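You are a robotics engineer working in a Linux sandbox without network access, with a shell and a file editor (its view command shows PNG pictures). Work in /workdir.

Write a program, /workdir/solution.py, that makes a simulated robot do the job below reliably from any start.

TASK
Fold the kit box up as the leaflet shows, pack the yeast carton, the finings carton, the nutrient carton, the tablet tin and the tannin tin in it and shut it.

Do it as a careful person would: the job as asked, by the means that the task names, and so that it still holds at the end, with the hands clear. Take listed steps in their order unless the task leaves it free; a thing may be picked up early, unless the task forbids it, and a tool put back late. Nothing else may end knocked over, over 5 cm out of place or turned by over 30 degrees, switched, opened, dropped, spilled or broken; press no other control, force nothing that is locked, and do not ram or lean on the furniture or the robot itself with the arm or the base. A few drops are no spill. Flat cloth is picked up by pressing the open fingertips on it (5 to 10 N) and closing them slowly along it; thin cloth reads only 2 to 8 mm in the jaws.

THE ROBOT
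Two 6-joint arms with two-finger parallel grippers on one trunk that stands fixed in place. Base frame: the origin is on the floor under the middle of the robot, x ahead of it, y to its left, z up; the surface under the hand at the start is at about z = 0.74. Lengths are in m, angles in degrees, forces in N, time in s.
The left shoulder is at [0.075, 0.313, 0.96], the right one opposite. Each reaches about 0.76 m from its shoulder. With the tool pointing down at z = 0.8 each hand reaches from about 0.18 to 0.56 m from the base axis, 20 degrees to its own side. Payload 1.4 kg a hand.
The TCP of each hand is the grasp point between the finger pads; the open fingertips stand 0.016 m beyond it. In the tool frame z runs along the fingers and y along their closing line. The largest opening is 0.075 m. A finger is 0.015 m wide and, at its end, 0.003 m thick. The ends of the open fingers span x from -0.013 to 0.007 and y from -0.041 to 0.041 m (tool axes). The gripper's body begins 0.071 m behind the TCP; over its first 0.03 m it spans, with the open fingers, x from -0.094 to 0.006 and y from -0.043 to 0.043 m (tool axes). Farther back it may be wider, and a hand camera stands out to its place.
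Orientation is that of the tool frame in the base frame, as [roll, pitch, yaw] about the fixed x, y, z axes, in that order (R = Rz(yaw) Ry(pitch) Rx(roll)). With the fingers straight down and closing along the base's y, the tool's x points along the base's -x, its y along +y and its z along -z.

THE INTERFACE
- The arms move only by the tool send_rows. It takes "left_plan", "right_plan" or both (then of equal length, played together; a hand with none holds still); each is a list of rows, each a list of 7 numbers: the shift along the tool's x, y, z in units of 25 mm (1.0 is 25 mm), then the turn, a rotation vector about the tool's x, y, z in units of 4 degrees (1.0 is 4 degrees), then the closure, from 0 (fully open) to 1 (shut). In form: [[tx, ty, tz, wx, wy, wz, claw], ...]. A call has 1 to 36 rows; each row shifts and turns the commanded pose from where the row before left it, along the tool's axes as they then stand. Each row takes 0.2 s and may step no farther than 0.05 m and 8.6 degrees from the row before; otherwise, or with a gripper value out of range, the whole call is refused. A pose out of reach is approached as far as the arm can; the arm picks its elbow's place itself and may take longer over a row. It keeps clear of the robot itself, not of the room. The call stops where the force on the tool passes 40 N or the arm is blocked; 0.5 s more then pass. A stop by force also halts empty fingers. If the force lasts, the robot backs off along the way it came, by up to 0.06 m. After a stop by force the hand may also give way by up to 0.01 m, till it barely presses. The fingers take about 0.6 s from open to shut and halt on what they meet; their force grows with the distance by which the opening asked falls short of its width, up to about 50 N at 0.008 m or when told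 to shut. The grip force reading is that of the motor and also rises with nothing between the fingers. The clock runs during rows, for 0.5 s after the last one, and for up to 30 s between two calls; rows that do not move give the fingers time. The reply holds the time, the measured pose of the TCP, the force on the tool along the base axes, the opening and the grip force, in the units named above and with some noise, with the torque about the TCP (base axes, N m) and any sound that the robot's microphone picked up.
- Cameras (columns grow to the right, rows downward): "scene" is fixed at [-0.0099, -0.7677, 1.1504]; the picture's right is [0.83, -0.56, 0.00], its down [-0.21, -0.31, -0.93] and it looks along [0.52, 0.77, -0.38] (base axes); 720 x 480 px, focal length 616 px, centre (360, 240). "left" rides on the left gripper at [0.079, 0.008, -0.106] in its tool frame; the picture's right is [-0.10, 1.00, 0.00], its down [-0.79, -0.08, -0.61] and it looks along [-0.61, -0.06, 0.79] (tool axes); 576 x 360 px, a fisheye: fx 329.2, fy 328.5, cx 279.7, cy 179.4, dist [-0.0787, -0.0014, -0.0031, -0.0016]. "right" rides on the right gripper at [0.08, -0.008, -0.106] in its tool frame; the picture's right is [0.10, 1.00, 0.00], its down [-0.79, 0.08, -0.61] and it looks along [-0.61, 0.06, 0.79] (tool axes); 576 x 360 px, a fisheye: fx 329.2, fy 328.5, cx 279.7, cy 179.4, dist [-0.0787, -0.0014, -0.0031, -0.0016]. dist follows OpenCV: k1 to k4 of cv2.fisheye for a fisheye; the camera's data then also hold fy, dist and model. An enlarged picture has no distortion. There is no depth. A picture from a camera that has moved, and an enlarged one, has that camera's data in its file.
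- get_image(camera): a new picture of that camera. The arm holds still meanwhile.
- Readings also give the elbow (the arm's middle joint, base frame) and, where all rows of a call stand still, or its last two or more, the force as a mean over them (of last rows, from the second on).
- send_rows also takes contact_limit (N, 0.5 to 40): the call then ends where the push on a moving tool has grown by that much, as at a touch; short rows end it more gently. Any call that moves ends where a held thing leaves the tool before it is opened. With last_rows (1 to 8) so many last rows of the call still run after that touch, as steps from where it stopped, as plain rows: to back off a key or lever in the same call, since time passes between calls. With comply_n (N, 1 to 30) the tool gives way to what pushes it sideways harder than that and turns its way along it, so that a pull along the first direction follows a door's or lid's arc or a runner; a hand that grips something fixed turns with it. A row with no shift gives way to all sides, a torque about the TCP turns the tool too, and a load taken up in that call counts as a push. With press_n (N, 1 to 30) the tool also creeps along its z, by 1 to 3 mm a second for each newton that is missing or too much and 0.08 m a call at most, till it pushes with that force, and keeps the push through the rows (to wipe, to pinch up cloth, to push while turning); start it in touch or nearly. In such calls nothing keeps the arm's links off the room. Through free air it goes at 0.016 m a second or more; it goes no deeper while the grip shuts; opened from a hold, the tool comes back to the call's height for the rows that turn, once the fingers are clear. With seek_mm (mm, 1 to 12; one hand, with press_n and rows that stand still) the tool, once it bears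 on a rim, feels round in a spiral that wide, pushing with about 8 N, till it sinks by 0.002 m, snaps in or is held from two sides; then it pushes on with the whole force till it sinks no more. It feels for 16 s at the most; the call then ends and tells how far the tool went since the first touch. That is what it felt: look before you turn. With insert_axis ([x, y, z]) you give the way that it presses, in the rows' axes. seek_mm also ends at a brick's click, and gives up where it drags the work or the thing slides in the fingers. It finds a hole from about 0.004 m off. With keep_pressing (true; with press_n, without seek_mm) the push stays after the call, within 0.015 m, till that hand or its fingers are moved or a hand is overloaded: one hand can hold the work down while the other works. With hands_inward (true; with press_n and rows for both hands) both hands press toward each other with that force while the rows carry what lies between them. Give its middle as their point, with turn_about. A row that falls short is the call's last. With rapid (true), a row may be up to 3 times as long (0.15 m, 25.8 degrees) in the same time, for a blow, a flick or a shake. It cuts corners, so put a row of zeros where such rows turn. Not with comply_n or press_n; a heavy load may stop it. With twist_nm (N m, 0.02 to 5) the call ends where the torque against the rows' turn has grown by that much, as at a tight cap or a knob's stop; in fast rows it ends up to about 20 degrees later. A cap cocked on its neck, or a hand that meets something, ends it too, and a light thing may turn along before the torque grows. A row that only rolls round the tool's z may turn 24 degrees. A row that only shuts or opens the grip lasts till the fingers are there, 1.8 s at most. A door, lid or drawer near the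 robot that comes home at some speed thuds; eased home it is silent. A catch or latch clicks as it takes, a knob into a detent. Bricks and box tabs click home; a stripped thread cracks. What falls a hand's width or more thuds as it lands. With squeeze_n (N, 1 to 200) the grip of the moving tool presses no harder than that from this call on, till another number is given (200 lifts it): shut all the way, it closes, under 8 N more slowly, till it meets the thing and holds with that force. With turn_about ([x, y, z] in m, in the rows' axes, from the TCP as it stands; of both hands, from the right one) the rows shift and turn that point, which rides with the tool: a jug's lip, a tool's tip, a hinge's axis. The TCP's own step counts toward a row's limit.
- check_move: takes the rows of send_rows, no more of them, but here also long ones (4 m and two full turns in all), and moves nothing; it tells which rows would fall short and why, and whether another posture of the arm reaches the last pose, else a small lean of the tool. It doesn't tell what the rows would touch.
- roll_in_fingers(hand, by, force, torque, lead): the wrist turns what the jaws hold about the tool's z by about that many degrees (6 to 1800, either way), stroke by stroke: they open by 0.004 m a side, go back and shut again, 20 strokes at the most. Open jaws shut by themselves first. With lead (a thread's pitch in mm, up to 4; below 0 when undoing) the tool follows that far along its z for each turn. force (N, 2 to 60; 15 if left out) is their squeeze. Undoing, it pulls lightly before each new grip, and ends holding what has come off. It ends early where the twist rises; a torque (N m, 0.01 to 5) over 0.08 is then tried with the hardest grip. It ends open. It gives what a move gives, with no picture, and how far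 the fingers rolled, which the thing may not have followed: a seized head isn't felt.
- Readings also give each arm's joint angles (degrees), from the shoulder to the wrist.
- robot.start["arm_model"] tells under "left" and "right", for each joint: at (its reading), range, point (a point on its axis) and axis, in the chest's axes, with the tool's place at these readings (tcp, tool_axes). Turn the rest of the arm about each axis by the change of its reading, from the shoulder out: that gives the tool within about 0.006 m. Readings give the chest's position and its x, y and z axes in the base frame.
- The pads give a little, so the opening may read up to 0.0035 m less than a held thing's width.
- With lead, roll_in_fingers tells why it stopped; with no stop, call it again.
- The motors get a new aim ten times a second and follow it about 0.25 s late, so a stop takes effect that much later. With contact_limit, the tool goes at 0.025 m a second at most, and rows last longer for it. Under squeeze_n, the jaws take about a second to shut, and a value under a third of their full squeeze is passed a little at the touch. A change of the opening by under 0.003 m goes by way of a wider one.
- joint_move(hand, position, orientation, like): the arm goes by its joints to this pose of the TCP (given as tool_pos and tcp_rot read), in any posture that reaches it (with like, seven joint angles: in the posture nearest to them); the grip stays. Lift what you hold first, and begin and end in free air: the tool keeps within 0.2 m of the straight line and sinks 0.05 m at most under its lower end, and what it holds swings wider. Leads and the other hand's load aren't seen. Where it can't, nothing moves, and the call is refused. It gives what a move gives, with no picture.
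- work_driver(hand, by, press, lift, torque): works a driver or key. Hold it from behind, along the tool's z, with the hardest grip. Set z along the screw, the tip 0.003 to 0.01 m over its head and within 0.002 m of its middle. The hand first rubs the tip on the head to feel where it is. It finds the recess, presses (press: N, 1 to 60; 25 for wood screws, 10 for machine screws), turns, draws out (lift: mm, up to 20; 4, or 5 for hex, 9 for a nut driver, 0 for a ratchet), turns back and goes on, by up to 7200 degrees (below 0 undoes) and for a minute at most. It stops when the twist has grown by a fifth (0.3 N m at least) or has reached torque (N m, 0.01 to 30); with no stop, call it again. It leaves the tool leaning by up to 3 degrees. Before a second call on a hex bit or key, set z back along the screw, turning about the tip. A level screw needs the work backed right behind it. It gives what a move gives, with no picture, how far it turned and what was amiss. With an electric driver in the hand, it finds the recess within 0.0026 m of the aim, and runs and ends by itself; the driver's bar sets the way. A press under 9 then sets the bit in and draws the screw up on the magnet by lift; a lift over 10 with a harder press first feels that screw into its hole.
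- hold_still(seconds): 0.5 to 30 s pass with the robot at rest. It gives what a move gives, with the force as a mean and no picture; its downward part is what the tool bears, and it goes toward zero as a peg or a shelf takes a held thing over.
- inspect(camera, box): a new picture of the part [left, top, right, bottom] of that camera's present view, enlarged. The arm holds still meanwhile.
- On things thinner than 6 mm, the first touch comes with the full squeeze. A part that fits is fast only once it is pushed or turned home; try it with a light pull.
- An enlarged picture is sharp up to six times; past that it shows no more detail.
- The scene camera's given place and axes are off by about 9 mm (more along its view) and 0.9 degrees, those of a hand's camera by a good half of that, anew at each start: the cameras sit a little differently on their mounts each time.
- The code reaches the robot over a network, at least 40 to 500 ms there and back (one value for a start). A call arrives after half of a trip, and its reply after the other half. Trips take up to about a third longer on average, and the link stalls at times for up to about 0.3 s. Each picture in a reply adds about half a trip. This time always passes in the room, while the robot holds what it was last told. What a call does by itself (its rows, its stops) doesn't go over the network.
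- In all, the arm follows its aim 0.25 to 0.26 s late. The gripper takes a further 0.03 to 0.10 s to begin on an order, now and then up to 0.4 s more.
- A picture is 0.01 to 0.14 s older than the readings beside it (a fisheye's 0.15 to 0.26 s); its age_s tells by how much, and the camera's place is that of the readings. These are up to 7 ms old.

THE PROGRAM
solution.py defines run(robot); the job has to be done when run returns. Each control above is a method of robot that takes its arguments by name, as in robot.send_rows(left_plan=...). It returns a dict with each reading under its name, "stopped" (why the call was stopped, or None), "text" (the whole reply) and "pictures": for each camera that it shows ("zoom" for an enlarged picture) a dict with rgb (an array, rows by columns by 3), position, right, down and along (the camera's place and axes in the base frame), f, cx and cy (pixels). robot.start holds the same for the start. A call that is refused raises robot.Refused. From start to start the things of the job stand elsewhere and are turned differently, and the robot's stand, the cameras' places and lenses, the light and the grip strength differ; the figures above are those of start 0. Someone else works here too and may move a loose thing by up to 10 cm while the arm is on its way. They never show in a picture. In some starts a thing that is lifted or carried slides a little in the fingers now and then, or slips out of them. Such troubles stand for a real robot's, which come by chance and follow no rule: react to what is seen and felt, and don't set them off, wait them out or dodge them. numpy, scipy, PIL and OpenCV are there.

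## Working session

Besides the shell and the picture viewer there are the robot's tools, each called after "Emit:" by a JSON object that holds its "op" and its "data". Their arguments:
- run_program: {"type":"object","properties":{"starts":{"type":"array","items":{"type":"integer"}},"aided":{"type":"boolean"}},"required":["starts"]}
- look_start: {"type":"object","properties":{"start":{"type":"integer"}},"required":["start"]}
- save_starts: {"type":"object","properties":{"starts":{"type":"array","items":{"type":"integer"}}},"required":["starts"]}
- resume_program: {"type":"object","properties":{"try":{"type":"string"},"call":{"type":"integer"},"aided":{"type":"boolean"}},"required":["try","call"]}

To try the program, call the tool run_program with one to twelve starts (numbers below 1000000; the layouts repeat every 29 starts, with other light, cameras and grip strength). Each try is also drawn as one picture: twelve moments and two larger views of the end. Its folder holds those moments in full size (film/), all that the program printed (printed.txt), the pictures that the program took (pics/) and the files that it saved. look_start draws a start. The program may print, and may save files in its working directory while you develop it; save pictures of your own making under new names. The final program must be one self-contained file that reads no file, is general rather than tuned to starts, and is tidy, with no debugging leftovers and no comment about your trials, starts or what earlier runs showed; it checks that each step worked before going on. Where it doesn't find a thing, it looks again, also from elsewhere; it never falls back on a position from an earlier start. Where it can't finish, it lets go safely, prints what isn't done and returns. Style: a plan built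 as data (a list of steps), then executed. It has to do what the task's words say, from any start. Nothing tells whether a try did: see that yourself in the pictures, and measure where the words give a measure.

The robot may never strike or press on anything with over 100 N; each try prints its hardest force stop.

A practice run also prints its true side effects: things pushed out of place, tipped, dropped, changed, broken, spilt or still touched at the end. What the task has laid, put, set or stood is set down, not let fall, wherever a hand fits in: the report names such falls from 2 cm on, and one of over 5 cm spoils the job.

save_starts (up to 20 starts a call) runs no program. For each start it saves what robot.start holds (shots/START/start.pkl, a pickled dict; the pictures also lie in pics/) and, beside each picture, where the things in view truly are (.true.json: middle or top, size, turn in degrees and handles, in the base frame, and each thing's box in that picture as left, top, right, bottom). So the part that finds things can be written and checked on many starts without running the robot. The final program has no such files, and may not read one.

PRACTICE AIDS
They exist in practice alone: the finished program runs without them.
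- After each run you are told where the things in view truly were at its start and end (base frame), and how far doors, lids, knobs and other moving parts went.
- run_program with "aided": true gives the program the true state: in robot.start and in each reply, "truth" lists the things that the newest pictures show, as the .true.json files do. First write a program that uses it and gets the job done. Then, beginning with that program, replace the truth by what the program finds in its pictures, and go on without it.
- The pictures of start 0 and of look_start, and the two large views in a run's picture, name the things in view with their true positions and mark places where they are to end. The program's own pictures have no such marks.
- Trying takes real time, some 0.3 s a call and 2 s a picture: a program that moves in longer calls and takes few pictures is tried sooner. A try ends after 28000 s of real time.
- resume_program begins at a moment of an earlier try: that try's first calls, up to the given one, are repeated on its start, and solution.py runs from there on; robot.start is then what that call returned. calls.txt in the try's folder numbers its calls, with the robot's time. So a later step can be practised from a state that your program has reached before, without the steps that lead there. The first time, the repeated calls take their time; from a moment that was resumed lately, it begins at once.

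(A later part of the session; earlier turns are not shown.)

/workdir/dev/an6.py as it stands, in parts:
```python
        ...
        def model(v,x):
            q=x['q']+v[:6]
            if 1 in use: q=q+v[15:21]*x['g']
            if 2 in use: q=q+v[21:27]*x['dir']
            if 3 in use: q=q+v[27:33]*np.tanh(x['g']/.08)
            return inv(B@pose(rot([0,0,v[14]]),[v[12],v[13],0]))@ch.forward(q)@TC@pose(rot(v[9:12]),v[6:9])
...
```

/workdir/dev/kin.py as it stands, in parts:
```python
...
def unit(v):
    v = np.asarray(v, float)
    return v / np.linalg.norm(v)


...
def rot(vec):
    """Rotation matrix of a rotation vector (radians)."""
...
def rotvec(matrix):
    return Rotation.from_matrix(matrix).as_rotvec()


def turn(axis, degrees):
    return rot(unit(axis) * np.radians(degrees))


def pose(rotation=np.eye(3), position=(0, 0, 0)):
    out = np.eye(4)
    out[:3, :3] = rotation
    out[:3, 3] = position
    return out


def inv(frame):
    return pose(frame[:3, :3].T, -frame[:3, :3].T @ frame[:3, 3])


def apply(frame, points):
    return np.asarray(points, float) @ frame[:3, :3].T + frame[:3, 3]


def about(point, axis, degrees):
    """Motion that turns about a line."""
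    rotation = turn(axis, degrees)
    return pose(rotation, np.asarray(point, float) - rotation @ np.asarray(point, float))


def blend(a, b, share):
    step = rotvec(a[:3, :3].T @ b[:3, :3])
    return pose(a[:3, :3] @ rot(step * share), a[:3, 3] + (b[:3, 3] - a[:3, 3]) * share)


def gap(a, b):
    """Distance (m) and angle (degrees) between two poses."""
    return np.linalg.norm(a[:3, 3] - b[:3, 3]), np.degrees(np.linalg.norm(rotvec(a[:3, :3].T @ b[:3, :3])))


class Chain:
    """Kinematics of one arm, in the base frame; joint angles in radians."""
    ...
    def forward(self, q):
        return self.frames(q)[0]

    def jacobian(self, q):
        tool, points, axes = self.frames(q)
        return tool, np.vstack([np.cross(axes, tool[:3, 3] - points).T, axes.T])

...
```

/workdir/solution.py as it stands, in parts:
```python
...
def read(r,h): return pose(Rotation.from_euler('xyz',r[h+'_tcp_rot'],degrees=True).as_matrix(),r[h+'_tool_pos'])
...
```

```bash
cd /workdir/dev; cat > model.py <<'EOF'


# ---------------------------------------------------------------- the box blank
# Box frame: origin under the middle of the floor panel, x across to a side wall,
# y from the front wall to the lid, z up.  Lengths in m, fold angles in degrees.
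CARD = 0.003
UP = np.array([0.0, 0.0, 1.0])
SIDE_X, END_Y, EAR_Y, WALL = 0.1015, 0.0815, 0.0785, 0.049
TOP_Y, INNER_Y, INNER_END = -0.1305, -0.137, -0.1848
LID_Y, FLAP_Y, FLAP_END, WING_X = 0.1305, 0.2835, 0.3235, 0.097
SIDE_END, WING_END = 0.150, 0.137


def mirrored(half):
    return half + [(-x, y) for x, y in half[::-1]]


def make_panels():
    """name: (parent, a point of the crease, direction away from the crease, outline)."""
    panels = {
        'floor': (None, None, None, mirrored([(SIDE_X, END_Y), (SIDE_X, -END_Y)])),
        'front': ('floor', (0, -END_Y), (0, -1), mirrored([(0.103, -END_Y), (0.103, TOP_Y)])),
        'top': ('front', (0, TOP_Y), (0, -1), mirrored([(0.099, TOP_Y), (0.099, INNER_Y)])),
        'inner': ('top', (0, INNER_Y), (0, -1), mirrored([
            (0.099, INNER_Y), (0.096, INNER_END), (0.073, INNER_END), (0.071, -0.1875),
            (0.040, -0.1875), (0.038, INNER_END)])),
        'back': ('floor', (0, END_Y), (0, 1), mirrored([(SIDE_X, LID_Y), (SIDE_X, END_Y)])),
        'lid': ('back', (0, LID_Y), (0, 1), mirrored([(WING_X, FLAP_Y), (WING_X, LID_Y)])),
        'flap': ('lid', (0, FLAP_Y), (0, 1), mirrored([(0.0795, FLAP_END), (0.0905, FLAP_Y)])),
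    }
    for s, tag in ((1, '+'), (-1, '-')):
        def own(points):
            return [(s * x, y) for x, y in points][::s]
        panels['side' + tag] = ('floor', (s * SIDE_X, 0), (s, 0), own([
            (SIDE_X, EAR_Y), (SIDE_END, EAR_Y), (SIDE_END, -EAR_Y), (SIDE_X, -EAR_Y)]))
        panels['front ear' + tag] = ('side' + tag, (s * 0.126, -EAR_Y), (0, -1), own([
            (0.1045, -EAR_Y), (0.148, -EAR_Y), (0.148, -0.119), (0.138, -0.1385), (0.1045, -0.1385)]))
        panels['back ear' + tag] = ('side' + tag, (s * 0.126, EAR_Y), (0, 1), own([
            (0.1045, 0.134), (0.138, 0.134), (0.148, 0.115), (0.148, EAR_Y), (0.1045, EAR_Y)]))
        panels['wing' + tag] = ('lid', (s * WING_X, 0.2), (s, 0), own([
            (WING_X, 0.2765), (WING_END, 0.2612), (WING_END, 0.183), (0.1275, 0.165),
            (0.1165, 0.1485), (0.104, 0.1375), (WING_X, 0.1365)]))
    return panels


PANELS = make_panels()
HINGES = [name for name in PANELS if name != 'floor']


def crease(name):
    """A point and the axis of a panel's crease, on the flat blank."""
    _, point, outward, _ = PANELS[name]
    return np.array([*point, CARD / 2]), np.cross([*outward, 0.0], UP)


def panel_frames(angles):
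    """Where each panel of the flat blank has gone, in the box frame."""
    frames = {'floor': np.eye(4)}
    for name in HINGES:
        frames[name] = frames[PANELS[name][0]] @ about(*crease(name), angles[name])
    return frames


class Box:
    """What is known of the box: its place on the table and its fold angles."""

    def __init__(self, x, y, yaw, table):
        self.place = np.array([x, y, yaw], float)
        self.table = table
        self.angles = dict.fromkeys(HINGES, 0.0)

    def frame(self, place=None):
        x, y, yaw = self.place if place is None else place
        return pose(rot([0, 0, yaw]), [x, y, self.table])

    def panel(self, name, **angles):
        return self.frame() @ panel_frames({**self.angles, **angles})[name]
EOF
cat > arms.py <<'EOF'


# ---------------------------------------------------------------- arms
TIP = 0.016            # the fingertips' ends lie this far beyond the TCP
FULL_OPENING = 0.075
LINK_MASS = (0.0, 1.2, 0.9, 0.45, 0.4, 0.8)


def read_pose(reply, side):
    rotation = Rotation.from_euler('xyz', reply[side + '_tcp_rot'], degrees=True).as_matrix()
    return pose(rotation, reply[side + '_tool_pos'])


def read_camera(picture):
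    axes = np.array([picture['right'], picture['down'], picture['along']], float).T
    return pose(Rotation.from_matrix(axes).as_matrix(), picture['position'])


def hand(tip, along, camera_side):
    """Tool pose with the fingertips' middle at tip, fingers pointing along, camera toward camera_side."""
    z = unit(along)
    x = unit(np.asarray(camera_side, float) - z * np.dot(camera_side, z))
    return pose(np.array([x, np.cross(z, x), z]).T, np.asarray(tip, float) - TIP * z)


class Way:
    """One row's goal: true tool pose, opening, and the force (base axes) to bear with at a point of the tool."""

    def __init__(self, tool, opening, force=(0, 0, 0), at=(0, 0, TIP)):
        self.tool, self.opening, self.force, self.at = tool, opening, np.array(force, float), np.array(at, float)


class Arm:
    """One arm with its errors: motor readings, joint friction and the camera's seat."""

    def __init__(self, side, start):
        self.side = side
        self.chain = Chain(start['arm_model'][side], pose(np.array(start['chest axes']).T, start['chest position']))
        self.read = self.chain.zero.copy()
        self.aim = self.read.copy()
        self.lean = np.zeros(6)          # the way each joint last moved
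        self.friction = np.radians([[0.4, 1.25, 0.75, 1.1, 1.0, 0.75], [0.45, 1.3, 1.4, 1.0, 0.85, 0.85]])
        self.softness = 1 / np.array([80.0, 80.0, 80.0, 10.0, 10.0, 10.0])
        self.lags = []
        self.errors = np.zeros(24)       # joint offsets, sag, play, camera shift, camera turn
        self.seat = inv(read_pose(start, side)) @ read_camera(start['pictures'][side])
        self.mask = None
        self.take(start)
        self.goal = self.read.copy()
        self.asked = self.opening

    def take(self, reply):
        if self.side + '_tool_pos' not in reply:
            return
        seed = np.radians(reply[self.side + '_joint angles'])[self.chain.used]
        self.read = self.chain.solve(read_pose(reply, self.side), seed, -0.1)[0]
        self.opening = reply[self.side + '_opening']
        self.force = np.array(reply.get(self.side + '_mean force', reply[self.side + '_ft_force']))

    def gravity(self, q):
        tool, points, axes = self.chain.frames(q)
        centres = [points[1], (points[1] + points[2]) / 2, (points[2] + points[3]) / 2, points[4], points[5],
                   apply(tool, [-0.04, 0, -0.09])]
        levers = np.array(centres)[None] - points[:, None]
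        moments = np.cross(levers, [0, 0, -9.81]) * (np.triu(np.ones((6, 6))) * LINK_MASS)[..., None]
        return np.einsum('jk,jk->j', axes, moments.sum(1))

    def state(self):
        return self.read.copy(), self.gravity(self.read) - (0, 6.5, 4.8, 0, 0, 0), self.lean.copy()

    @staticmethod
    def correction(state, errors):
        _, load, lean = state
        return errors[:6] + errors[6:12] * load + errors[12:18] * lean

    def mount(self, errors=None):
        errors = self.errors if errors is None else errors
        return pose(self.seat[:3, :3] @ rot(errors[21:24]), self.seat[:3, 3] + errors[18:21])

    def joints(self, state=None, errors=None):
        state = self.state() if state is None else state
        return state[0] + self.correction(state, self.errors if errors is None else errors)

    def tool(self, state=None, errors=None):
        return self.chain.forward(self.joints(state, errors))

    def camera(self, state=None, errors=None):
        return self.tool(state, errors) @ self.mount(errors)

    def goal_joints(self):
        return self.joints((self.goal, *self.state()[1:]))

    def solve(self, tool, seed=None, margin=0.03):
        """True joint angles for a true tool pose, and how far they miss it."""
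        offset = self.errors[:6]
        chain = self.chain
        low, high = chain.low, chain.high
        chain.low, chain.high = low + offset, high + offset
        out = chain.solve(tool, self.joints() if seed is None else seed, margin)
        chain.low, chain.high = low, high
        return out

    def drag(self):
        return np.where(self.lean > 0, self.friction[0], self.friction[1]) * self.lean

    def aims(self, ways):
        """Motor aims that take the true tool along the ways, friction and contact force allowed for."""
        q, out = self.goal_joints(), []
        for way in ways:
            q, _ = self.solve(way.tool, q)
            load = self.gravity(q) - (0, 6.5, 4.8, 0, 0, 0)
            step = q - self.correction((q, load, self.lean), self.errors) - self.goal
            self.lean = np.clip(self.lean + step / np.radians(0.12), -1, 1)
            self.goal = q - self.correction((q, load, self.lean), self.errors)
            tool, jac = self.chain.jacobian(q)
            torque = jac.T @ np.r_[way.force, np.cross(tool[:3, :3] @ way.at, way.force)]
            self.bearing = self.softness * torque
            out.append((self.goal + self.drag() + self.bearing, way.opening))
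        return out

    def row(self, aim, opening):
        step = inv(self.chain.forward(self.aim)) @ self.chain.forward(aim)
        self.aim, self.asked = aim, opening
        closure = float(np.clip(1 - opening / FULL_OPENING, 0, 1))
        return [*map(float, step[:3, 3] / 0.025), *map(float, np.degrees(rotvec(step[:3, :3])) / 4), closure]

    def learn_friction(self, moved):
        """After a free move: how far each joint that moved stayed behind its aim."""
        self.lags.append(np.where(np.abs(moved) > np.radians(3), (self.aim - self.read) * np.sign(moved), np.nan)
                         * [np.where(moved > 0, 1, np.nan), np.where(moved < 0, 1, np.nan)])
        for k, j in np.ndindex(2, 6):
            seen = [lag[k, j] for lag in self.lags if np.isfinite(lag[k, j])][-7:]
            if seen:
                self.friction[k, j] = np.median(seen + [self.friction[k, j]])


def between(a, b, step=0.02, angle=5.0):
    """Ways from a (left out) to b."""
    distance, turned = gap(a.tool, b.tool)
    count = max(1, int(np.ceil(max(distance / step, turned / angle, abs(a.opening - b.opening) / 0.02))))
    shift = pose(position=(0, 0, TIP))
    return [Way(blend(a.tool @ shift, b.tool @ shift, s) @ inv(shift), a.opening + (b.opening - a.opening) * s,
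                a.force + (b.force - a.force) * s, a.at + (b.at - a.at) * s)
            for s in np.arange(1, count + 1) / count]


class Mover:
    """Sends rows to the robot and keeps the arms' state."""

    def __init__(self, robot):
        self.robot = robot
        self.arms = {side: Arm(side, robot.start) for side in ('left', 'right')}

    def send(self, aims, **options):
        """aims: {arm: [(motor aim, opening)]}.  Returns why the robot stopped, or None."""
        count = max(len(v) for v in aims.values())
        aims = {arm: v + v[-1:] * (count - len(v)) for arm, v in aims.items()}
        steps, last = [], {arm: (arm.aim, arm.asked) for arm in aims}
        for k in range(count):
            parts = 1
            for arm in aims:
                distance, turned = gap(arm.chain.forward(last[arm][0]), arm.chain.forward(aims[arm][k][0]))
                parts = max(parts, int(np.ceil(max(distance / 0.044, turned / 7.8))))
            for share in np.arange(1, parts + 1) / parts:
                steps.append({arm: (last[arm][0] + (aims[arm][k][0] - last[arm][0]) * share, aims[arm][k][1])
                              for arm in aims})
            last = {arm: aims[arm][k] for arm in aims}
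        for first in range(0, len(steps), 36):
            plans = {arm.side + '_plan': [arm.row(*step[arm]) for step in steps[first:first + 36]] for arm in aims}
            reply = self.robot.send_rows(**plans, **options)
            for arm in self.arms.values():
                arm.take(reply)
            if reply['stopped']:
                return reply['stopped']
        return None

    def follow(self, arm, ways, rest=1, **options):
        aims = arm.aims(ways)
        return self.send({arm: aims + aims[-1:] * rest}, **options)

    def here(self, arm):
        return Way(arm.chain.forward(arm.goal_joints()), arm.asked)

    def line(self, arm, way, step=0.02, angle=5.0, **options):
        return self.follow(arm, between(self.here(arm), way, step, angle), **options)

    def swing(self, arm, q, opening):
        """Free move by the joints to true joint angles q."""
        start, before = arm.goal_joints(), arm.read.copy()
        distance, turned = gap(arm.chain.forward(start), arm.chain.forward(q))
        count = int(max(np.abs(q - start).max() / np.radians(6), distance / 0.03, turned / 7)) + 1
        shares = np.r_[np.arange(1, count) / count, 1 - 0.35 / count, 1.0]
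        stopped = self.follow(arm, [Way(arm.chain.forward(start + (q - start) * s), opening) for s in shares])
        arm.learn_friction(arm.read - before)
        return stopped

    def trim(self, arm, within=0.0007, rounds=3):
        """Nudge the joints that rest off their goal, till the fingertips are where they were sent."""
        for _ in range(rounds):
            miss = arm.goal - arm.read
            _, jac = arm.chain.jacobian(arm.read)
            if np.linalg.norm(jac[:3] @ miss) < within and np.abs(miss).max() < np.radians(0.5):
                return
            off = np.abs(miss) * np.maximum(np.linalg.norm(jac[:3], axis=0), 0.08) > within / 2.5
            onward = off & (np.sign(miss) == np.sign(arm.aim - arm.bearing - arm.read)) & (miss * arm.lean > 0)
            arm.lean = np.where(off, np.sign(miss), arm.lean)
            aim = np.where(onward, arm.aim + miss, np.where(off, arm.goal + 0.9 * arm.drag() + arm.bearing, arm.aim))
            self.send({arm: [(aim, arm.asked)] * 2})
EOF
cat > vision.py <<'EOF'


# ---------------------------------------------------------------- pictures
def project(picture, points):
    """Pixels of points given in the camera's frame."""
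    x, y, z = points[..., 0], points[..., 1], points[..., 2]
    if picture.get('dist') is not None:
        radius = np.hypot(x, y) + 1e-12
        angle = np.arctan2(radius, z)
        k, square = picture['dist'], angle * angle
        scale = angle * (1 + square * (k[0] + square * (k[1] + square * (k[2] + square * k[3])))) / radius
        scale = np.where(angle > 1.2, 1e4, scale)
    else:
        scale = 1 / np.maximum(z, 1e-5)
    return np.stack([picture['cx'] + picture['f'] * x * scale,
                     picture['cy'] + picture.get('fy', picture['f']) * y * scale], -1)


def rays(picture, pixels):
    """Unit rays, in the camera's frame, through pixels."""
    pixels = np.asarray(pixels, float)
    x = (pixels[..., 0] - picture['cx']) / picture['f']
    y = (pixels[..., 1] - picture['cy']) / picture.get('fy', picture['f'])
    radius = np.hypot(x, y) + 1e-12
    if picture.get('dist') is not None:
        grid, k = np.linspace(0, 1.35, 400), picture['dist']
        angle = np.interp(radius, grid * np.polyval([k[3], k[2], k[1], k[0], 1], grid ** 2), grid)
    else:
        angle = np.arctan(radius)
    return np.stack([x / radius * np.sin(angle), y / radius * np.sin(angle), np.cos(angle)], -1)


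def sample(image, pixels):
    flat = np.clip(pixels.reshape(-1, pixels.shape[-2], 2) - 0.5, -1e4, 1e4).astype(np.float32)
    out = cv2.remap(image, flat[..., 0], flat[..., 1], cv2.INTER_LINEAR)
    return out.reshape(pixels.shape[:-1] + image.shape[2:])


def channels(picture):
    """Per pixel: log brightness, redness (card is redder than the table), and whether it may be card or table."""
    logs = np.log(cv2.GaussianBlur(picture['rgb'].astype(np.float32), (0, 0), 0.6) + 2)
    light, warmth = logs.mean(2), logs[..., 0] - logs[..., 2]
    redness = logs[..., 0] + 0.45 * logs[..., 2] - 1.45 * logs[..., 1]
    bright = light > np.percentile(light, 60)
    other = (light < np.percentile(light, 80) - 0.5) & (warmth < np.median(warmth[bright]) - 0.2)
    other |= light < np.percentile(light, 80) - 1.7
    other = cv2.morphologyEx(other.astype(np.uint8), cv2.MORPH_OPEN, np.ones((7, 7), np.uint8))
    other = cv2.dilate(other, np.ones((7, 7), np.uint8))
    return np.dstack([light, redness, 1 - other.astype(np.float32)])


def make_edges():
    """Short pieces of the cut edges and creases: panel, middle, direction, outward normal, length, is a crease."""
    pieces = []
    for name, (parent, _, _, outline) in PANELS.items():
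        for a, b in zip(np.array(outline), np.array(outline[1:] + outline[:1])):
            length = np.linalg.norm(b - a)
            if length < 0.018:
                continue
            along = (b - a) / length
            outward = np.array([-along[1], along[0]])
            count = max(1, round(length / 0.026))
            for k in range(count):
                middle = a + along * length * (k + 0.5) / count
                beyond = [other for other in PANELS if other != name and cv2.pointPolygonTest(
                    np.float32(PANELS[other][3]), tuple(middle + 0.0007 * outward), False) > 0]
                if not beyond or beyond[0] == parent:
                    pieces.append((name, [*middle, CARD / 2], [*along, 0], [*outward, 0], length / count, bool(beyond)))
    return [np.array(column) for column in zip(*pieces)]


EDGE_PANEL, EDGE_MIDDLE, EDGE_ALONG, EDGE_OUT, EDGE_LENGTH, EDGE_CREASE = make_edges()
STEP = 0.0005


def flat_profiles(picture, image, camera, reach):
    """How much each edge piece of the flat blank shows at offsets up to reach; camera in the box frame."""
    slit = ~EDGE_CREASE & (np.abs(np.abs(EDGE_MIDDLE[:, 0]) - 0.103) < 0.0025) & (np.abs(EDGE_MIDDLE[:, 1]) < 0.135)
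    use = np.flatnonzero(~slit & ~np.isin(EDGE_PANEL, ('top', 'inner')) | ~EDGE_CREASE & (EDGE_PANEL == 'inner'))
    middle, along, outward, folds = EDGE_MIDDLE[use].copy(), EDGE_ALONG[use], EDGE_OUT[use], EDGE_CREASE[use]
    toward = camera[:3, 3] - middle
    facing = ~folds & ((toward * outward).sum(1) / toward[:, 2] * CARD > 0.0008)
    middle[~facing, 2] = CARD
    offsets = np.arange(-reach - 0.004, reach + 0.0041, STEP)
    points = (middle[:, None, None] + offsets[None, None, :, None] * outward[:, None, None]
              + (np.linspace(-0.45, 0.45, 16)[None, :] * EDGE_LENGTH[use, None])[..., None, None] * along[:, None, None])
    values = sample(image, project(picture, apply(inv(camera), points)))
    light, redness = values[..., 0].mean(1), values[..., 1].mean(1)
    clear = minimum_filter1d(values[..., 2].min(1), 15, axis=1) > 0.99
    rim = -gaussian_filter1d(redness, 2.0, order=1) * 250
    fold = gaussian_filter1d(320 * light - 400 * redness, 2.5, order=2)
    cut = gaussian_filter1d(light, 2.0, order=2) * 67
    answer = np.where(folds[:, None], fold, np.where(facing[:, None], cut, rim)) * clear
    return middle, along, outward, offsets, answer


def peaks(offsets, answer, reach, least=0.3):
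    """The best offset of each profile and its weight (0 where there is none)."""
    best = np.argmax(answer * (1 - 0.5 * (offsets / (reach + 0.001)) ** 2) * (np.abs(offsets) <= reach), 1)
    best = np.clip(best, 1, len(offsets) - 2)
    before, top, after = (answer[np.arange(len(best)), best + k] for k in (-1, 0, 1))
    good = (top > least) & (top >= before) & (top >= after) & (before != 0) & (after != 0)
    bend = np.minimum(before - 2 * top + after, -1e-9)
    return offsets[best] + STEP * np.clip(0.5 * (before - after) / bend, -1, 1), np.minimum(top, 1.0) * good


def edge_misses(seen, camera):
    """Distance (m) of each ray from the edge that it was matched with."""
    middle, along, ray, _ = seen
    across = np.cross(along, ray @ camera[:3, :3].T)
    return ((middle - camera[:3, 3]) * across).sum(1) / np.linalg.norm(across, axis=1)


def nudged(frame, change):
    return pose(rot(change[3:]) @ frame[:3, :3], frame[:3, 3] + change[:3])


def match_flat(picture, camera, reach):
    """Fit the camera (box frame) to the flat blank.  Returns it and the edge pieces that agree."""
    image = channels(picture)
    middle, _, outward, offsets, answer = flat_profiles(picture, image, camera, reach + 0.012)
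    shown = np.flatnonzero(answer.any(1))
    if len(shown) < 12:
        return camera, None
    answer = gaussian_filter1d(np.clip(answer, 0, 1), 3)
    centre = middle[shown].mean(0)
    lever = middle - centre
    grid = np.arange(-reach, reach + 1e-6, 0.002)
    shifts = np.stack(np.meshgrid(grid, grid), -1).reshape(-1, 2)
    best = (-1.0, None, None)
    for yaw, scale in itertools.product(np.linspace(-3, 3, 9) * reach, np.array([-1.2, 0, 1.2]) * reach):
        moved = (yaw * np.cross(lever, outward)[:, 2] + scale * (lever * outward).sum(1))[shown, None]
        index = np.clip(np.round((moved + outward[shown, :2] @ shifts.T - offsets[0]) / STEP), 0, len(offsets) - 1)
        score = answer[shown[:, None], index.astype(int)].sum(0)
        if score.max() > best[0]:
            best = (score.max(), shifts[score.argmax()], yaw)
    camera = inv(pose(position=[*best[1], 0]) @ about(centre, UP, np.degrees(best[2]))) @ camera
    for span in (0.010, 0.007, 0.005, 0.003, 0.003):
        middle, along, outward, offsets, answer = flat_profiles(picture, image, camera, span)
        offset, weight = peaks(offsets, answer, span)
        ray = apply(inv(camera), middle + offset[:, None] * outward)
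        seen = [part[weight > 0] for part in (middle, along, ray, weight)]
        if len(seen[0]) < 12:
            return camera, None
        fit = least_squares(lambda x: np.r_[seen[3] * edge_misses(seen, nudged(camera, x)) * 1000, x[:3] / 0.03, x[3:] / 0.1],
                            np.zeros(6), loss='cauchy', f_scale=span * 200, x_scale=[1, 1, 1, 4, 4, 4])
        camera = nudged(camera, fit.x)
    agree = np.abs(edge_misses(seen, camera)) < 0.0015
    return camera, [part[agree] for part in seen]


def table_grid(step):
    return np.stack(np.meshgrid(np.arange(0.0, 0.9, step), np.arange(-0.8, 0.7, step), indexing='ij'), -1)


def blank_candidates(views, table, count=4):
    """Likely places (x, y, yaw) of the flat blank; views are (picture, camera pose)."""
    step = 0.006
    grid = table_grid(step)
    points = np.dstack([grid, np.full(grid.shape[:2], table + CARD)])
    total = np.zeros(grid.shape[:2], np.float32)
    for picture, camera in views:
        values = sample(cv2.GaussianBlur(channels(picture), (0, 0), 1.2), project(picture, apply(inv(camera), points)))
        clear = (values[..., 2] > 0.99).astype(np.float32)
        if clear.sum() < 500:
            continue
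        redness = values[..., 1] - np.median(values[..., 1][clear > 0])
        clear *= np.abs(redness) < 0.09
        around = cv2.GaussianBlur(redness * clear, (0, 0), 9) / (cv2.GaussianBlur(clear, (0, 0), 9) + 1e-6)
        total += np.clip(redness - around, -0.02, 0.02) * clear
    found = []
    for yaw in np.radians(np.arange(0, 360, 4)):
        shape = np.zeros((141, 141), np.uint8)
        for _, _, _, outline in PANELS.values():
            corners = np.array(outline) @ rot([0, 0, yaw])[:2, :2].T / step + 70
            cv2.fillPoly(shape, [np.int32(np.round(corners[:, ::-1] * 8))], 1, shift=3)
        shape = shape.astype(np.float32)
        score = cv2.filter2D(total, -1, cv2.GaussianBlur(shape, (0, 0), 1) - cv2.GaussianBlur(shape, (0, 0), 7),
                             borderType=cv2.BORDER_CONSTANT)
        at = np.unravel_index(score.argmax(), score.shape)
        found.append((score.max(), np.array([*grid[at], yaw])))
    chosen = []
    for _, place in sorted(found, key=lambda f: -f[0]):
        if all(np.cos(place[2] - other[2]) < 0.96 or np.linalg.norm(place[:2] - other[:2]) > 0.05 for other in chosen):
            chosen.append(place)
    return chosen[:count]


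def fingertip_rays(picture, mount, opening):
    """Rays to the two fingertips' corners in an enlarged hand picture, or None if they do not stand out."""
    grey = cv2.GaussianBlur(picture['rgb'].astype(np.float32).mean(2), (0, 0), 0.8)
    found = []
    for expected in project(picture, apply(inv(mount), fingertip_corners(opening))):
        span = int(picture['f'] * 0.13)
        left, top = max(0, int(expected[0]) - span), max(0, int(expected[1]) - span)
        window = grey[top:top + 2 * span, left:left + 2 * span]
        dark, light = np.percentile(window, 4), np.median(window[:span // 2])
        if light < 1.6 * dark + 8:
            return None
        _, labels, stats, _ = cv2.connectedComponentsWithStats(cv2.morphologyEx(
            (window < 0.55 * dark + 0.45 * light).astype(np.uint8), cv2.MORPH_OPEN, np.ones((3, 3), np.uint8)))
        rows, columns = np.nonzero(labels == 1 + np.argmax(stats[1:, 4]))
        end = rows <= rows.min() + picture['f'] * 0.011
        if rows.min() < 2 or np.ptp(columns[end]) > picture['f'] * 0.04:
            return None
        found.append([left + columns[end].mean() + 0.5, top + rows.min()])
    return rays(picture, found)


def fingertip_corners(opening):
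    return np.array([[0.006, s * (opening / 2 + 0.002), 0.0155] for s in (-1, 1)])
EOF
sed -i '1,2c import itertools\n\nimport cv2\nimport numpy as np\nfrom scipy.ndimage import gaussian_filter1d, minimum_filter1d\nfrom scipy.optimize import least_squares\nfrom scipy.spatial.transform import Rotation' kin.py
cat > build.sh <<'EOF'
#!/bin/bash
# usage: build.sh [extra files]  -> ../solution.py and lib.py
cd /workdir/dev
cat kin.py model.py vision.py arms.py $(ls track.py goods.py survey.py steps.py 2>/dev/null) > lib.py
[ $# -gt 0 ] && cat lib.py "$@" > ../solution.py && python3 -m py_compile ../solution.py
exit 0
EOF
chmod +x build.sh; ./build.sh
cat > t_find.py <<'EOF'
from lib import *
import pickle,json,time
for s in range(20):
    S=pickle.load(open(f'../shots/{s}/start.pkl','rb')); b=[t for c in('scene','right','left') for t in json.load(open(f'../shots/{s}/pics/000_{c}.true.json'))['things'] if t['name']=='kit box'][0]
    t=time.time(); C=blank_candidates([(p,read_camera(p)) for p in S['pictures'].values()],.74)
    print(s,round(time.time()-t,1),[(int(np.linalg.norm(c[:2]-b['centre'][:2])*1000),int((np.degrees(c[2])-b['yaw']+180)%360-180)) for c in C],end=' ')
    p=S['pictures']['scene']
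    for c in C:
        T,seen=match_flat(p,inv(Box(*c,.74).frame())@read_camera(p),0.03); print(0 if seen is None else round(seen[3].sum()),end=' ')
    p=S['pictures']['right']; print('|',end='')
    for c in C:
        T,seen=match_flat(p,inv(Box(*c,.74).frame())@read_camera(p),0.036); print(0 if seen is None else round(seen[3].sum()),end=' ')
    print()
EOF
python3 t_find.py
```

```text
0 0.3 [(153, -174), (17, -2), (210, 82), (194, 102)] 15 40 0 0 |15 32 0 0 
1 0.3 [(11, 1), (130, 177), (120, -163), (154, -131)] 55 20 13 0 |49 17 0 10 
2 0.3 [(33, -1), (121, 179), (167, -169), (42, 19)] 57 17 0 0 |38 11 0 0 
3 0.3 [(3, 0), (132, -176), (3, -20), (7, 20)] 64 27 0 0 |49 17 9 9 
4 0.3 [(21, -1), (111, 179), (143, -133), (33, 19)] 71 15 0 0 |57 16 13 0 
5 0.3 [(24, -1), (118, 179), (34, 19), (58, 79)] 86 24 13 0 |50 16 27 0 
6 0.3 [(504, -124), (404, 52), (409, 120), (655, 48)] 0 0 0 0 |0 13 0 0 
7 0.3 [(1, -2), (132, 178), (9, 18), (139, -162)] 75 9 0 0 |50 16 0 0 
8 0.3 [(8, 3), (140, 179), (540, 15), (565, -13)] 49 19 0 0 |22 15 10 0 
9 0.3 [(1, -2), (134, 178), (46, -86), (128, 158)] 26 16 11 0 |38 13 12 0 
10 0.3 [(17, 0), (123, -176), (503, -20), (636, 160)] 22 15 0 13 |36 11 0 0 
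11 0.3 [(17, 0), (144, -180), (41, -20), (134, 160)] 64 17 6 0 |45 12 0 9 
12 0.3 [(15, -1), (114, -177), (146, 163), (52, 87)] 83 23 0 17 |36 13 0 10 
13 0.3 [(1, -1), (131, 175), (27, -21), (147, 155)] 64 17 0 0 |39 15 0 0 
14 0.3 [(17, 1), (121, -179), (25, -79), (110, 161)] 58 25 0 0 |50 19 0 0 
15 0.3 [(3, 1), (129, -179), (136, -103), (28, 81)] 67 19 0 15 |39 19 15 15 
16 0.3 [(4, -1), (140, -177), (36, 83), (167, -97)] 68 17 16 11 |53 16 12 19 
17 0.3 [(29, 0), (154, -176), (126, -160), (9, 24)] 33 13 0 0 |48 17 12 0 
18 0.3 [(19, 1), (152, 177), (496, -151), (452, 25)] 24 18 11 0 |24 17 0 0 
19 0.3 [(15, 2), (113, -178), (24, 22), (60, -14)] 62 18 12 9 |44 14 0 12 
```

```bash
cd /workdir/dev; cat > an9.py <<'EOF'
from lib import *
import pickle
def tri(obs):
    A=0;b=0
    for s,px in obs:
        p=pickle.load(open(f'../shots/{s}/start.pkl','rb'))['pictures']['scene']; T=read_camera(p); d=T[:3,:3]@rays(p,px); M=np.eye(3)-np.outer(d,d); A=A+M; b=b+M@T[:3,3]
    return np.linalg.solve(A,b)
print(tri([(0,(302,413)),(2,(297,358)),(3,(226,343)),(5,(273,307)),(6,(343,289))]))
print(tri([(2,(298,440)),(3,(229,408)),(5,(274,356)),(6,(343,322))]))
EOF
python3 an9.py
cat > survey.py <<'EOF'


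# ---------------------------------------------------------------- room to move, and calibration
# Points that bound the hand (tool frame); the fingers' y grows with half the opening.
FINGER_POINTS = np.array([[0.007, 0.003, 0.016], [-0.007, 0.003, 0.016], [0.007, 0.012, -0.015], [-0.028, 0.012, -0.015],
                          [0.007, 0.023, -0.055], [-0.05, 0.02, -0.04], [-0.094, 0.02, -0.05], [-0.094, 0.02, -0.062]])
BODY_POINTS = np.array([[0.006, 0.043, -0.071], [0.006, -0.043, -0.071], [-0.094, 0.043, -0.071], [-0.094, -0.043, -0.071],
                        [-0.094, 0, -0.11], [0.098, 0.02, -0.106], [0.098, -0.02, -0.106], [0.08, 0, -0.087],
                        [0.08, 0, -0.125], [0.04, 0, -0.108], [-0.01, 0, -0.18], [-0.078, 0, -0.18],
                        [-0.044, 0.034, -0.18], [-0.044, -0.034, -0.18]])
STAND = np.array([[-0.3, -0.42, 0.825], [0.125, 0.42, 0.885]])      # the robot's own shoulder board
ERROR_SPREAD = np.r_[[0.04] * 6, np.radians([1e-3, 0.1, 0.08, 0.3, 0.3, 0.01]), np.radians([0.15] + [0.08] * 5),
                     [0.005] * 3, [0.006] * 3]
ERROR_PRIOR = np.r_[[0.0] * 6, np.radians([0, 0.05, 0.03, 0.3, 0.2, 0]), np.radians([-0.2] + [-0.08] * 5), [0.0] * 6]


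def hand_points(tool, opening):
    fingers = FINGER_POINTS + [0, opening / 2, 0]
    return apply(tool, np.vstack([fingers, fingers * [1, -1, 1], BODY_POINTS]))


def stand_clearance(arm, points):
    """Distance of the hand from the robot's shoulder board and from its own arm's foot."""
    board = np.linalg.norm(np.maximum(0, np.maximum(STAND[0] - points, points - STAND[1])), axis=1)
    foot = np.linalg.norm(points[:, :2] - arm.chain.points[0, :2], axis=1) - 0.06
    return min(board.min(), np.where(points[:, 2] > STAND[1, 2], foot, 1.0).min())


def beyond_box(box, points):
    """How far points reach past the flat blank's far side, toward the leaflet that leans back there."""
    local = apply(inv(box.frame()), points)
    far = np.sign(np.cos(box.place[2]))
    return (far * local[:, 0] - SIDE_END - 0.35 * local[:, 2]).max()


class Survey:
    """Finds the arms' errors and the blank's place together, from many pictures of the flat blank."""

    def __init__(self, mover, box):
        self.mover, self.box = mover, box
        self.views, self.tips = [], {}
        self.table = box.table

    def poses(self, arm, count):
        """Reachable, safe and widely different joint poses from which the hand's camera sees the blank."""
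        random = np.random.default_rng(0)
        base, found = arm.chain.points[0], []
        for _ in range(900):
            target = apply(self.box.frame(), [random.uniform(-0.08, 0.08), random.uniform(-0.14, 0.24), 0])
            outward = unit(np.r_[target[:2] - base[:2], 0])
            farness = np.clip((np.linalg.norm(target[:2] - base[:2]) - 0.35) * 2.2, 0, 0.8)
            along = unit(np.r_[random.uniform(-0.5, 0.5, 2), -1] + farness * outward)
            side = turn(UP, random.uniform(-105, 105)) @ -outward
            tool = hand(target - along * random.uniform(0.09, 0.19), along, side)
            points = hand_points(tool, FULL_OPENING)
            if points[:, 2].min() < self.table + 0.075 or beyond_box(self.box, points) > 0 \
                    or stand_clearance(arm, points) < 0.05:
                continue
            q, miss = arm.solve(tool, seed_for(arm, tool), 0.12)
            if miss < 1e-3:
                found.append(q)
            if len(found) >= 70:
                break
        chosen = [arm.joints()]
        while found and len(chosen) <= count:
            apart = [min(np.linalg.norm((q - c) * [1.5, 1, 1, 1, 1.5, 0.6]) for c in chosen) for q in found]
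            chosen.append(found.pop(int(np.argmax(apart))))
        order = [chosen.pop(0)]
        while chosen:
            order.append(chosen.pop(int(np.argmin([np.abs(q - order[-1]).max() for q in chosen]))))
        return order[1:]

    def look(self, arm):
        picture = self.mover.robot.get_image(camera=arm.side)['pictures'][arm.side]
        known = sum(view[0] is arm for view in self.views)
        _, seen = match_flat(picture, inv(self.box.frame()) @ arm.camera(), 0.036 if known < 3 else 0.014)
        if seen is not None and seen[3].sum() > 16:
            self.views.append((arm, arm.state(), seen))
        if len(self.tips.get(arm, [])) < 2:
            zoom = self.mover.robot.inspect(camera=arm.side, box=[140, 40, 420, 260])['pictures']['zoom']
            tips = fingertip_rays(zoom, arm.mount(), arm.opening)
            if tips is not None:
                self.tips.setdefault(arm, []).append((tips, arm.opening))
        self.adjust(arm)

    def adjust(self, *arms):
        """Least squares over these arms' errors, and over the blank's place if the right arm is among them."""
        free_box = any(arm.side == 'right' for arm in arms)
        views = [view for view in self.views if view[0] in arms]
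        spread = np.r_[np.tile(ERROR_SPREAD, len(arms)), [0.05, 0.05, 0.2, 0.002] if free_box else []]
        prior = np.r_[np.tile(ERROR_PRIOR, len(arms)), [*self.box.place, self.table] if free_box else []]
        now = np.r_[np.concatenate([arm.errors for arm in arms]), [*self.box.place, self.box.table] if free_box else []]

        def misses(x):
            errors = {arm: x[24 * k:24 * k + 24] for k, arm in enumerate(arms)}
            to_box = inv(pose(rot([0, 0, x[-2]]), [x[-4], x[-3], x[-1]]) if free_box else self.box.frame())
            parts = [seen[3] * edge_misses(seen, to_box @ arm.camera(state, errors[arm])) * 1000
                     for arm, state, seen in views]
            parts = [part / (1 + (part / 2.0) ** 2) ** 0.25 * 0.5 for part in parts]
            for arm in arms:
                for tips, opening in self.tips.get(arm, []):
                    corners = apply(inv(arm.mount(errors[arm])), fingertip_corners(opening))
                    parts.append(np.cross(tips, corners).ravel() / 0.0004)
            return np.concatenate(parts + [(x - prior) / spread])

        x = least_squares(misses, now, x_scale=spread, max_nfev=8).x
        for k, arm in enumerate(arms):
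            arm.errors = x[24 * k:24 * k + 24]
        if free_box:
            self.box.place, self.box.table = x[-4:-1], x[-1]

    def scatter(self, arm):
        """Root mean square miss (m) of each of the arm's views."""
        return [np.sqrt(np.mean(edge_misses(seen, inv(self.box.frame()) @ arm.camera(state)) ** 2))
                for owner, state, seen in self.views if owner is arm]


def seed_for(arm, tool):
    """Joint angles near the plain elbow-up posture for a tool pose."""
    chain = arm.chain
    offset = tool[:3, 3] - chain.points[0]
    q = np.array([np.arctan2(offset[1], offset[0]) * chain.axes[0, 2], 0.7, 1.4, 0.8, np.pi / 2, 0.0])
    reached = chain.frames(q)
    q[5] = np.clip(rotvec(tool[:3, :3] @ reached[0][:3, :3].T) @ reached[2][5], -2, 2)
    return q
EOF
cat > dbg.py <<'EOF'


import pickle, time, base64, zlib
np.set_printoptions(precision=1,suppress=True,linewidth=200)
SHORT={'left side':'side-','right side':'side+','left front ear':'front ear-','right front ear':'front ear+','left back ear':'back ear-','right back ear':'back ear+','front wall':'front','wall top':'top','inner wall':'inner','back wall':'back','lid':'lid','lid flap':'flap','left lid wing':'wing-','right lid wing':'wing+'}
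class Log:
    def __init__(self, robot):
        self.r=robot; self.start=robot.start; self.Refused=robot.Refused; self.items=[]; self.note={}; self.mover=None; self.box=None
        self.items.append(('start',{},self.strip(robot.start),{})); self.truth=robot.start.get('truth',[]); self.n=0; self.last=robot.start
    def strip(self,r):
        o={k:v for k,v in r.items() if k!='pictures'}
        o['pictures']={c:{k:v for k,v in p.items() if k!='rgb'} for c,p in r.get('pictures',{}).items()}
        return o
    def __getattr__(self,n):
        f=getattr(self.r,n)
        def g(**kw):
            r=f(**kw); self.n+=1
            note=dict(self.note)
            if self.mover: note['arms']={s:dict(aim=a.aim.copy(),goal=a.goal.copy(),lean=a.lean.copy(),errors=a.errors.copy(),state=a.state(),camera=a.camera(),tool=a.tool(),opening=a.opening) for s,a in self.mover.arms.items()}
            if self.box: note['box']=(self.box.place.copy(),self.box.table,dict(self.box.angles))
            self.items.append((n,kw,self.strip(r),note))
            if 'truth' in r: self.truth=r['truth']
            if n=='send_rows': self.last=r
            if r.get('stopped'): print('  STOP call',self.n,r['stopped'],'|',r['text'].split('\n')[0][:200])
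            return r
        return g
    def true(self):
        o={}
        for t in self.truth:
            if t['name']=='kit box': o['box']=(t['centre'],t['yaw'],t['tilt'])
            elif t['name'][8:] in SHORT and abs(t['now'])>0.6: o[SHORT[t['name'][8:]]]=round(t['now'])
        return o
    def save(self):
        pickle.dump(self.items,open('log.pkl','wb'))
EOF
cat > exp3.py <<'EOF'
def run(robot):
    robot=Log(robot); mv=Mover(robot); robot.mover=mv
    b=[t for t in robot.truth if t['name']=='kit box'][0]
    box=Box(*b['centre'][:2],np.radians(b['yaw']),0.74); robot.box=box
    sv=Survey(mv,box); arm=mv.arms['right']
    for q in sv.poses(arm,14):
        mv.swing(arm,q,FULL_OPENING); sv.look(arm)
    print('err',np.degrees(arm.errors[:18]),arm.errors[18:21]*1000,np.degrees(arm.errors[21:]),'scatter',np.array(sv.scatter(arm))*1000)
    print('box',box.place[:2]*1000,np.degrees(box.place[2]),box.table,b['centre'],b['yaw'], 'fric',np.degrees(arm.friction))
    pickle.dump((mv.arms,box,robot.n),open('state.pkl','wb')) if 0 else None
    B=box.frame()
    def rep(tag):
        t=apply(inv(B)@arm.tool(),[0,0,TIP]); print(robot.n,tag,'tip',t*1000,'qerr',np.degrees(arm.aim-arm.read),'F',arm.force,'open',arm.opening)
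    for tilt in (0,30):
        along=turn([0,0,1],-90)@[-np.sin(np.radians(tilt)),0,-np.cos(np.radians(tilt))]
        P=lambda x,y,z:Way(hand(apply(B,[x,y,z]),along,[-1,0,0]),0.0)
        mv.swing(arm,arm.solve(P(0,0,.06).tool,seed_for(arm,P(0,0,.06).tool))[0],0.0); rep('hover')
        mv.line(arm,P(0,0,.015),0.01); rep('15'); mv.trim(arm); rep('trim')
        for z in (.010,.007,.005,.003,.001,-.001,-.004,-.008,-.012):
            mv.line(arm,P(0,0,z),rest=3); rep(z)
        robot.inspect(camera='right',box=[220,90,340,200])
        mv.line(arm,P(0,0,.02),.005); rep('up'); mv.trim(arm); rep('trim')
        for p in ((.02,0,.02),(.02,.02,.02),(.015,.02,.02),(.015,.017,.02),(0,0,.04)):
            mv.line(arm,P(*p),.005); rep(p); mv.trim(arm); rep('trim')
    for o in (.06,.045,.03,.015,.004,.03,.032,.030):
        mv.line(arm,Way(mv.here(arm).tool,o),rest=3); print(o,arm.opening)
    robot.save()
EOF
./build.sh dbg.py exp3.py
```

```text
[ 0.15784821 -0.44078934  0.87807923]
[ 0.14752641 -0.46093768  0.82626074]
```

Emit:
{"op": "run_program", "data": {"starts": [16], "aided": true}}

```text
start 16: the program ran to its end; ended at 185 s after 116 calls; force stops 0; side effects: kit box is still touched; picture: runs/006_start16/film.png
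truly, at the start (base frame, m): kit box middle [0.414, -0.171, 0.741], turned 165.0 degrees; yeast carton middle [0.408, 0.117, 0.754], turned 137.0 degrees; kit box inside top [0.413, -0.173, 0.743], turned 165.0 degrees; finings carton middle [0.426, 0.198, 0.755], turned 137.0 degrees; nutrient carton middle [0.506, 0.222, 0.755], turned 137.0 degrees; tablet tin middle [0.339, 0.181, 0.755], turned 137.0 degrees; tannin tin middle [0.437, 0.286, 0.755], turned 137.0 degrees; goods tray middle [0.426, 0.198, 0.746], turned 137.0 degrees; kit box right front ear middle [0.32, -0.035, 0.741], turned to -0.0 degrees (shut 90.0, open 0.0); kit box right side middle [0.292, -0.139, 0.741], turned to 0.0 degrees (shut 90.0, open 0.0); kit box right back ear middle [0.265, -0.241, 0.741], turned to 0.0 degrees (shut 90.0, open 0.0); kit box front wall middle [0.441, -0.069, 0.741], turned to -0.0 degrees (shut 90.0, open 0.0); kit box wall top middle [0.448, -0.042, 0.741], turned to -0.0 degrees (shut 90.0, open 0.0); kit box inner wall middle [0.456, -0.015, 0.741], turned to -0.0 degrees (shut 90.0, open 0.0); kit box back wall middle [0.386, -0.274, 0.741], turned to -0.0 degrees (shut 90.0, open 0.0); kit box right lid wing middle [0.247, -0.345, 0.741], turned to 0.0 degrees (shut 90.0, open 0.0)
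truly, at the end (base frame, m): kit box middle [0.42, -0.111, 0.741], turned 163.0 degrees; yeast carton middle [0.415, 0.15, 0.754], turned 140.0 degrees; kit box inside top [0.42, -0.112, 0.743], turned 163.0 degrees; finings carton middle [0.43, 0.232, 0.755], turned 140.0 degrees; nutrient carton middle [0.508, 0.261, 0.755], turned 140.0 degrees; tablet tin middle [0.344, 0.21, 0.755], turned 140.0 degrees; tannin tin middle [0.436, 0.321, 0.755], turned 140.0 degrees; kit box back wall middle [0.39, -0.212, 0.741], turned to 0.0 degrees (shut 90.0, open 0.0); kit box left back ear middle [0.511, -0.248, 0.742], turned to 0.2 degrees (shut 90.0, open 0.0); kit box left side middle [0.541, -0.147, 0.742], turned to 0.3 degrees (shut 90.0, open 0.0); kit box right back ear middle [0.269, -0.176, 0.742], turned to 0.3 degrees (shut 90.0, open 0.0); kit box right side middle [0.299, -0.074, 0.742], turned to 0.3 degrees (shut 90.0, open 0.0); kit box lid middle [0.361, -0.309, 0.742], turned to -0.0 degrees (shut 90.0, open 0.0); kit box front wall middle [0.451, -0.009, 0.742], turned to 0.0 degrees (shut 90.0, open 0.0); kit box wall top middle [0.459, 0.018, 0.742], turned to 0.4 degrees (shut 90.0, open 0.0); kit box left lid wing middle [0.471, -0.345, 0.742], turned to 0.1 degrees (shut 90.0, open 0.0)
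truly, parts that move: kit box right front ear turns from 90 (shut) to 0 (open) degrees: -0 at the start, -0 to 0.2 on the way, 0.2 at the end; kit box right side turns from 90 (shut) to 0 (open) degrees: 0 at the start, 0 to 0.3 on the way, 0.3 at the end; kit box right back ear turns from 90 (shut) to 0 (open) degrees: 0 at the start, 0 to 0.3 on the way, 0.3 at the end; kit box front wall turns from 90 (shut) to 0 (open) degrees: -0 at the start, -0 to 0.3 on the way, 0 at the end; kit box wall top turns from 90 (shut) to 0 (open) degrees: -0 at the start, -0 to 0.4 on the way, 0.4 at the end; kit box inner wall turns from 90 (shut) to 0 (open) degrees: -0 at the start, -0 to -0 on the way, 0 at the end; kit box back wall turns from 90 (shut) to 0 (open) degrees: -0 at the start, -0 to 0.5 on the way, 0 at the end; kit box right lid wing turns from 90 (shut) to 0 (open) degrees: 0 at the start, 0 to 0.1 on the way, 0.1 at the end
] qerr [ 7.4 -8.5  0.3 -2.9  2.9 -2.5] F [ 2.   0.5 -1. ] open 0.0002
71 15 tip [36.7  1.9  7. ] qerr [ 8.1 -1.4  0.1 -7.7  7.6 -2.5] F [ 0.4 -7.  17.3] open 0.0002
74 trim tip [ 7.6  1.1 13.3] qerr [ 7.6 -8.7  1.  -1.1  3.  -1.3] F [ 1.7 -0.3 -0.7] open 0.0002
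75 0.01 tip [20.4 -5.8  6. ] qerr [ 8.6 -0.4  0.5 -4.4  7.9 -2.6] F [ 1.6 -8.  18.5] open 0.0002
76 0.007 tip [21.5 -7.7  5.8] qerr [ 8.6 -0.2  0.5 -4.6  8.6 -2.8] F [ 1.6 -8.5 20. ] open 0.0002
77 0.005 tip [21.6 -8.1  5.6] qerr [ 8.6 -0.   0.5 -4.8  8.9 -2.8] F [ 1.6 -9.1 21. ] open 0.0002
78 0.003 tip [22.  -8.7  5.5] qerr [ 8.7  0.1  0.6 -5.2  9.2 -2.8] F [ 1.6 -9.1 21.7] open 0.0002
79 0.001 tip [22.7 -9.9  5.5] qerr [ 8.7  0.2  0.6 -5.3  9.9 -2.9] F [ 1.6 -9.  21.9] open 0.0002
80 -0.001 tip [ 22.9 -10.2   5.5] qerr [ 8.7  0.4  0.6 -5.6 10.1 -2.9] F [  1.6 -10.2  23.2] open 0.0002
81 -0.004 tip [ 23.6 -12.    5. ] qerr [ 8.8  0.5  0.7 -5.8 10.9 -3.1] F [  1.4 -10.1  23.7] open 0.0002
82 -0.008 tip [ 24.7 -14.2   5.1] qerr [ 8.8  0.8  0.6 -6.1 12.  -3.5] F [  1.4 -10.6  25.2] open 0.0002
83 -0.012 tip [ 25.3 -15.8   4.8] qerr [ 8.9  0.9  0.7 -6.5 13.  -3.6] F [  1.2 -11.1  26.7] open 0.0002
85 up tip [12.8 -9.  11.7] qerr [ 7.5 -8.3 -2.1  0.1  5.5 -2.8] F [ 0.3  1.  -1.5] open 0.0002
88 trim tip [12.6  1.4  7.3] qerr [ 8.1 -1.4 -0.9 -2.1  6.1 -2.7] F [-1.6 -4.7 14.1] open 0.0002
89 (0.02, 0, 0.02) tip [33.4 -4.4 11.6] qerr [ 7.8 -7.5  0.2 -2.2  3.9 -1.6] F [ 2.7 -1.4  0. ] open 0.0002
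92 trim tip [31.3  5.  16.8] qerr [ 7.8 -7.8 -0.1 -0.7  5.2 -2.9] F [ 2.6 -0.4 -0.4] open 0.0002
93 (0.02, 0.02, 0.02) tip [39.3 16.3 16.3] qerr [ 7.1 -6.6 -0.5 -0.   3.1 -2.5] F [ 1.7  0.4 -0.5] open 0.0002
96 trim tip [15.7 21.9 19.6] qerr [ 7.9 -6.9 -1.4 -0.8  4.9 -2.4] F [-0.4 -0.4 -0.8] open 0.0002
97 (0.015, 0.02, 0.02) tip [27.7 13.7  8.2] qerr [ 8.2 -2.3 -0.8 -1.3  5.2 -1.7] F [-0.4 -5.2 12.2] open 0.0002
100 trim tip [ 8.4 20.6 21.2] qerr [ 7.7 -8.4 -1.4 -3.2  2.7 -2.4] F [ 1.  -0.4 -1.4] open 0.0002
101 (0.015, 0.017, 0.02) tip [17.7 10.1  7. ] qerr [ 8.3 -2.  -1.  -2.3  5.5 -1.8] F [-0.2 -5.3 13. ] open 0.0002
104 trim tip [28.5 19.5  7.4] qerr [ 7.9 -2.3 -0.5 -2.9  6.6 -2.6] F [-1.3 -3.5 13.6] open 0.0002
105 (0, 0, 0.04) tip [29.  -2.5 10.2] qerr [ 7.5 -4.6 -2.1 -1.2  4.5 -1. ] F [-1.8  0.4  2.2] open 0.0002
108 trim tip [-3.1  2.6 40.2] qerr [ 8.5 -8.9 -0.7 -1.2  5.1 -2. ] F [ 0.1 -0.5 -1.5] open 0.0002
0.06 0.06
0.045 0.0452
0.03 0.0302
0.015 0.0152
0.004 0.0048
0.03 0.0297
0.032 0.0321
0.03 0.0297
```

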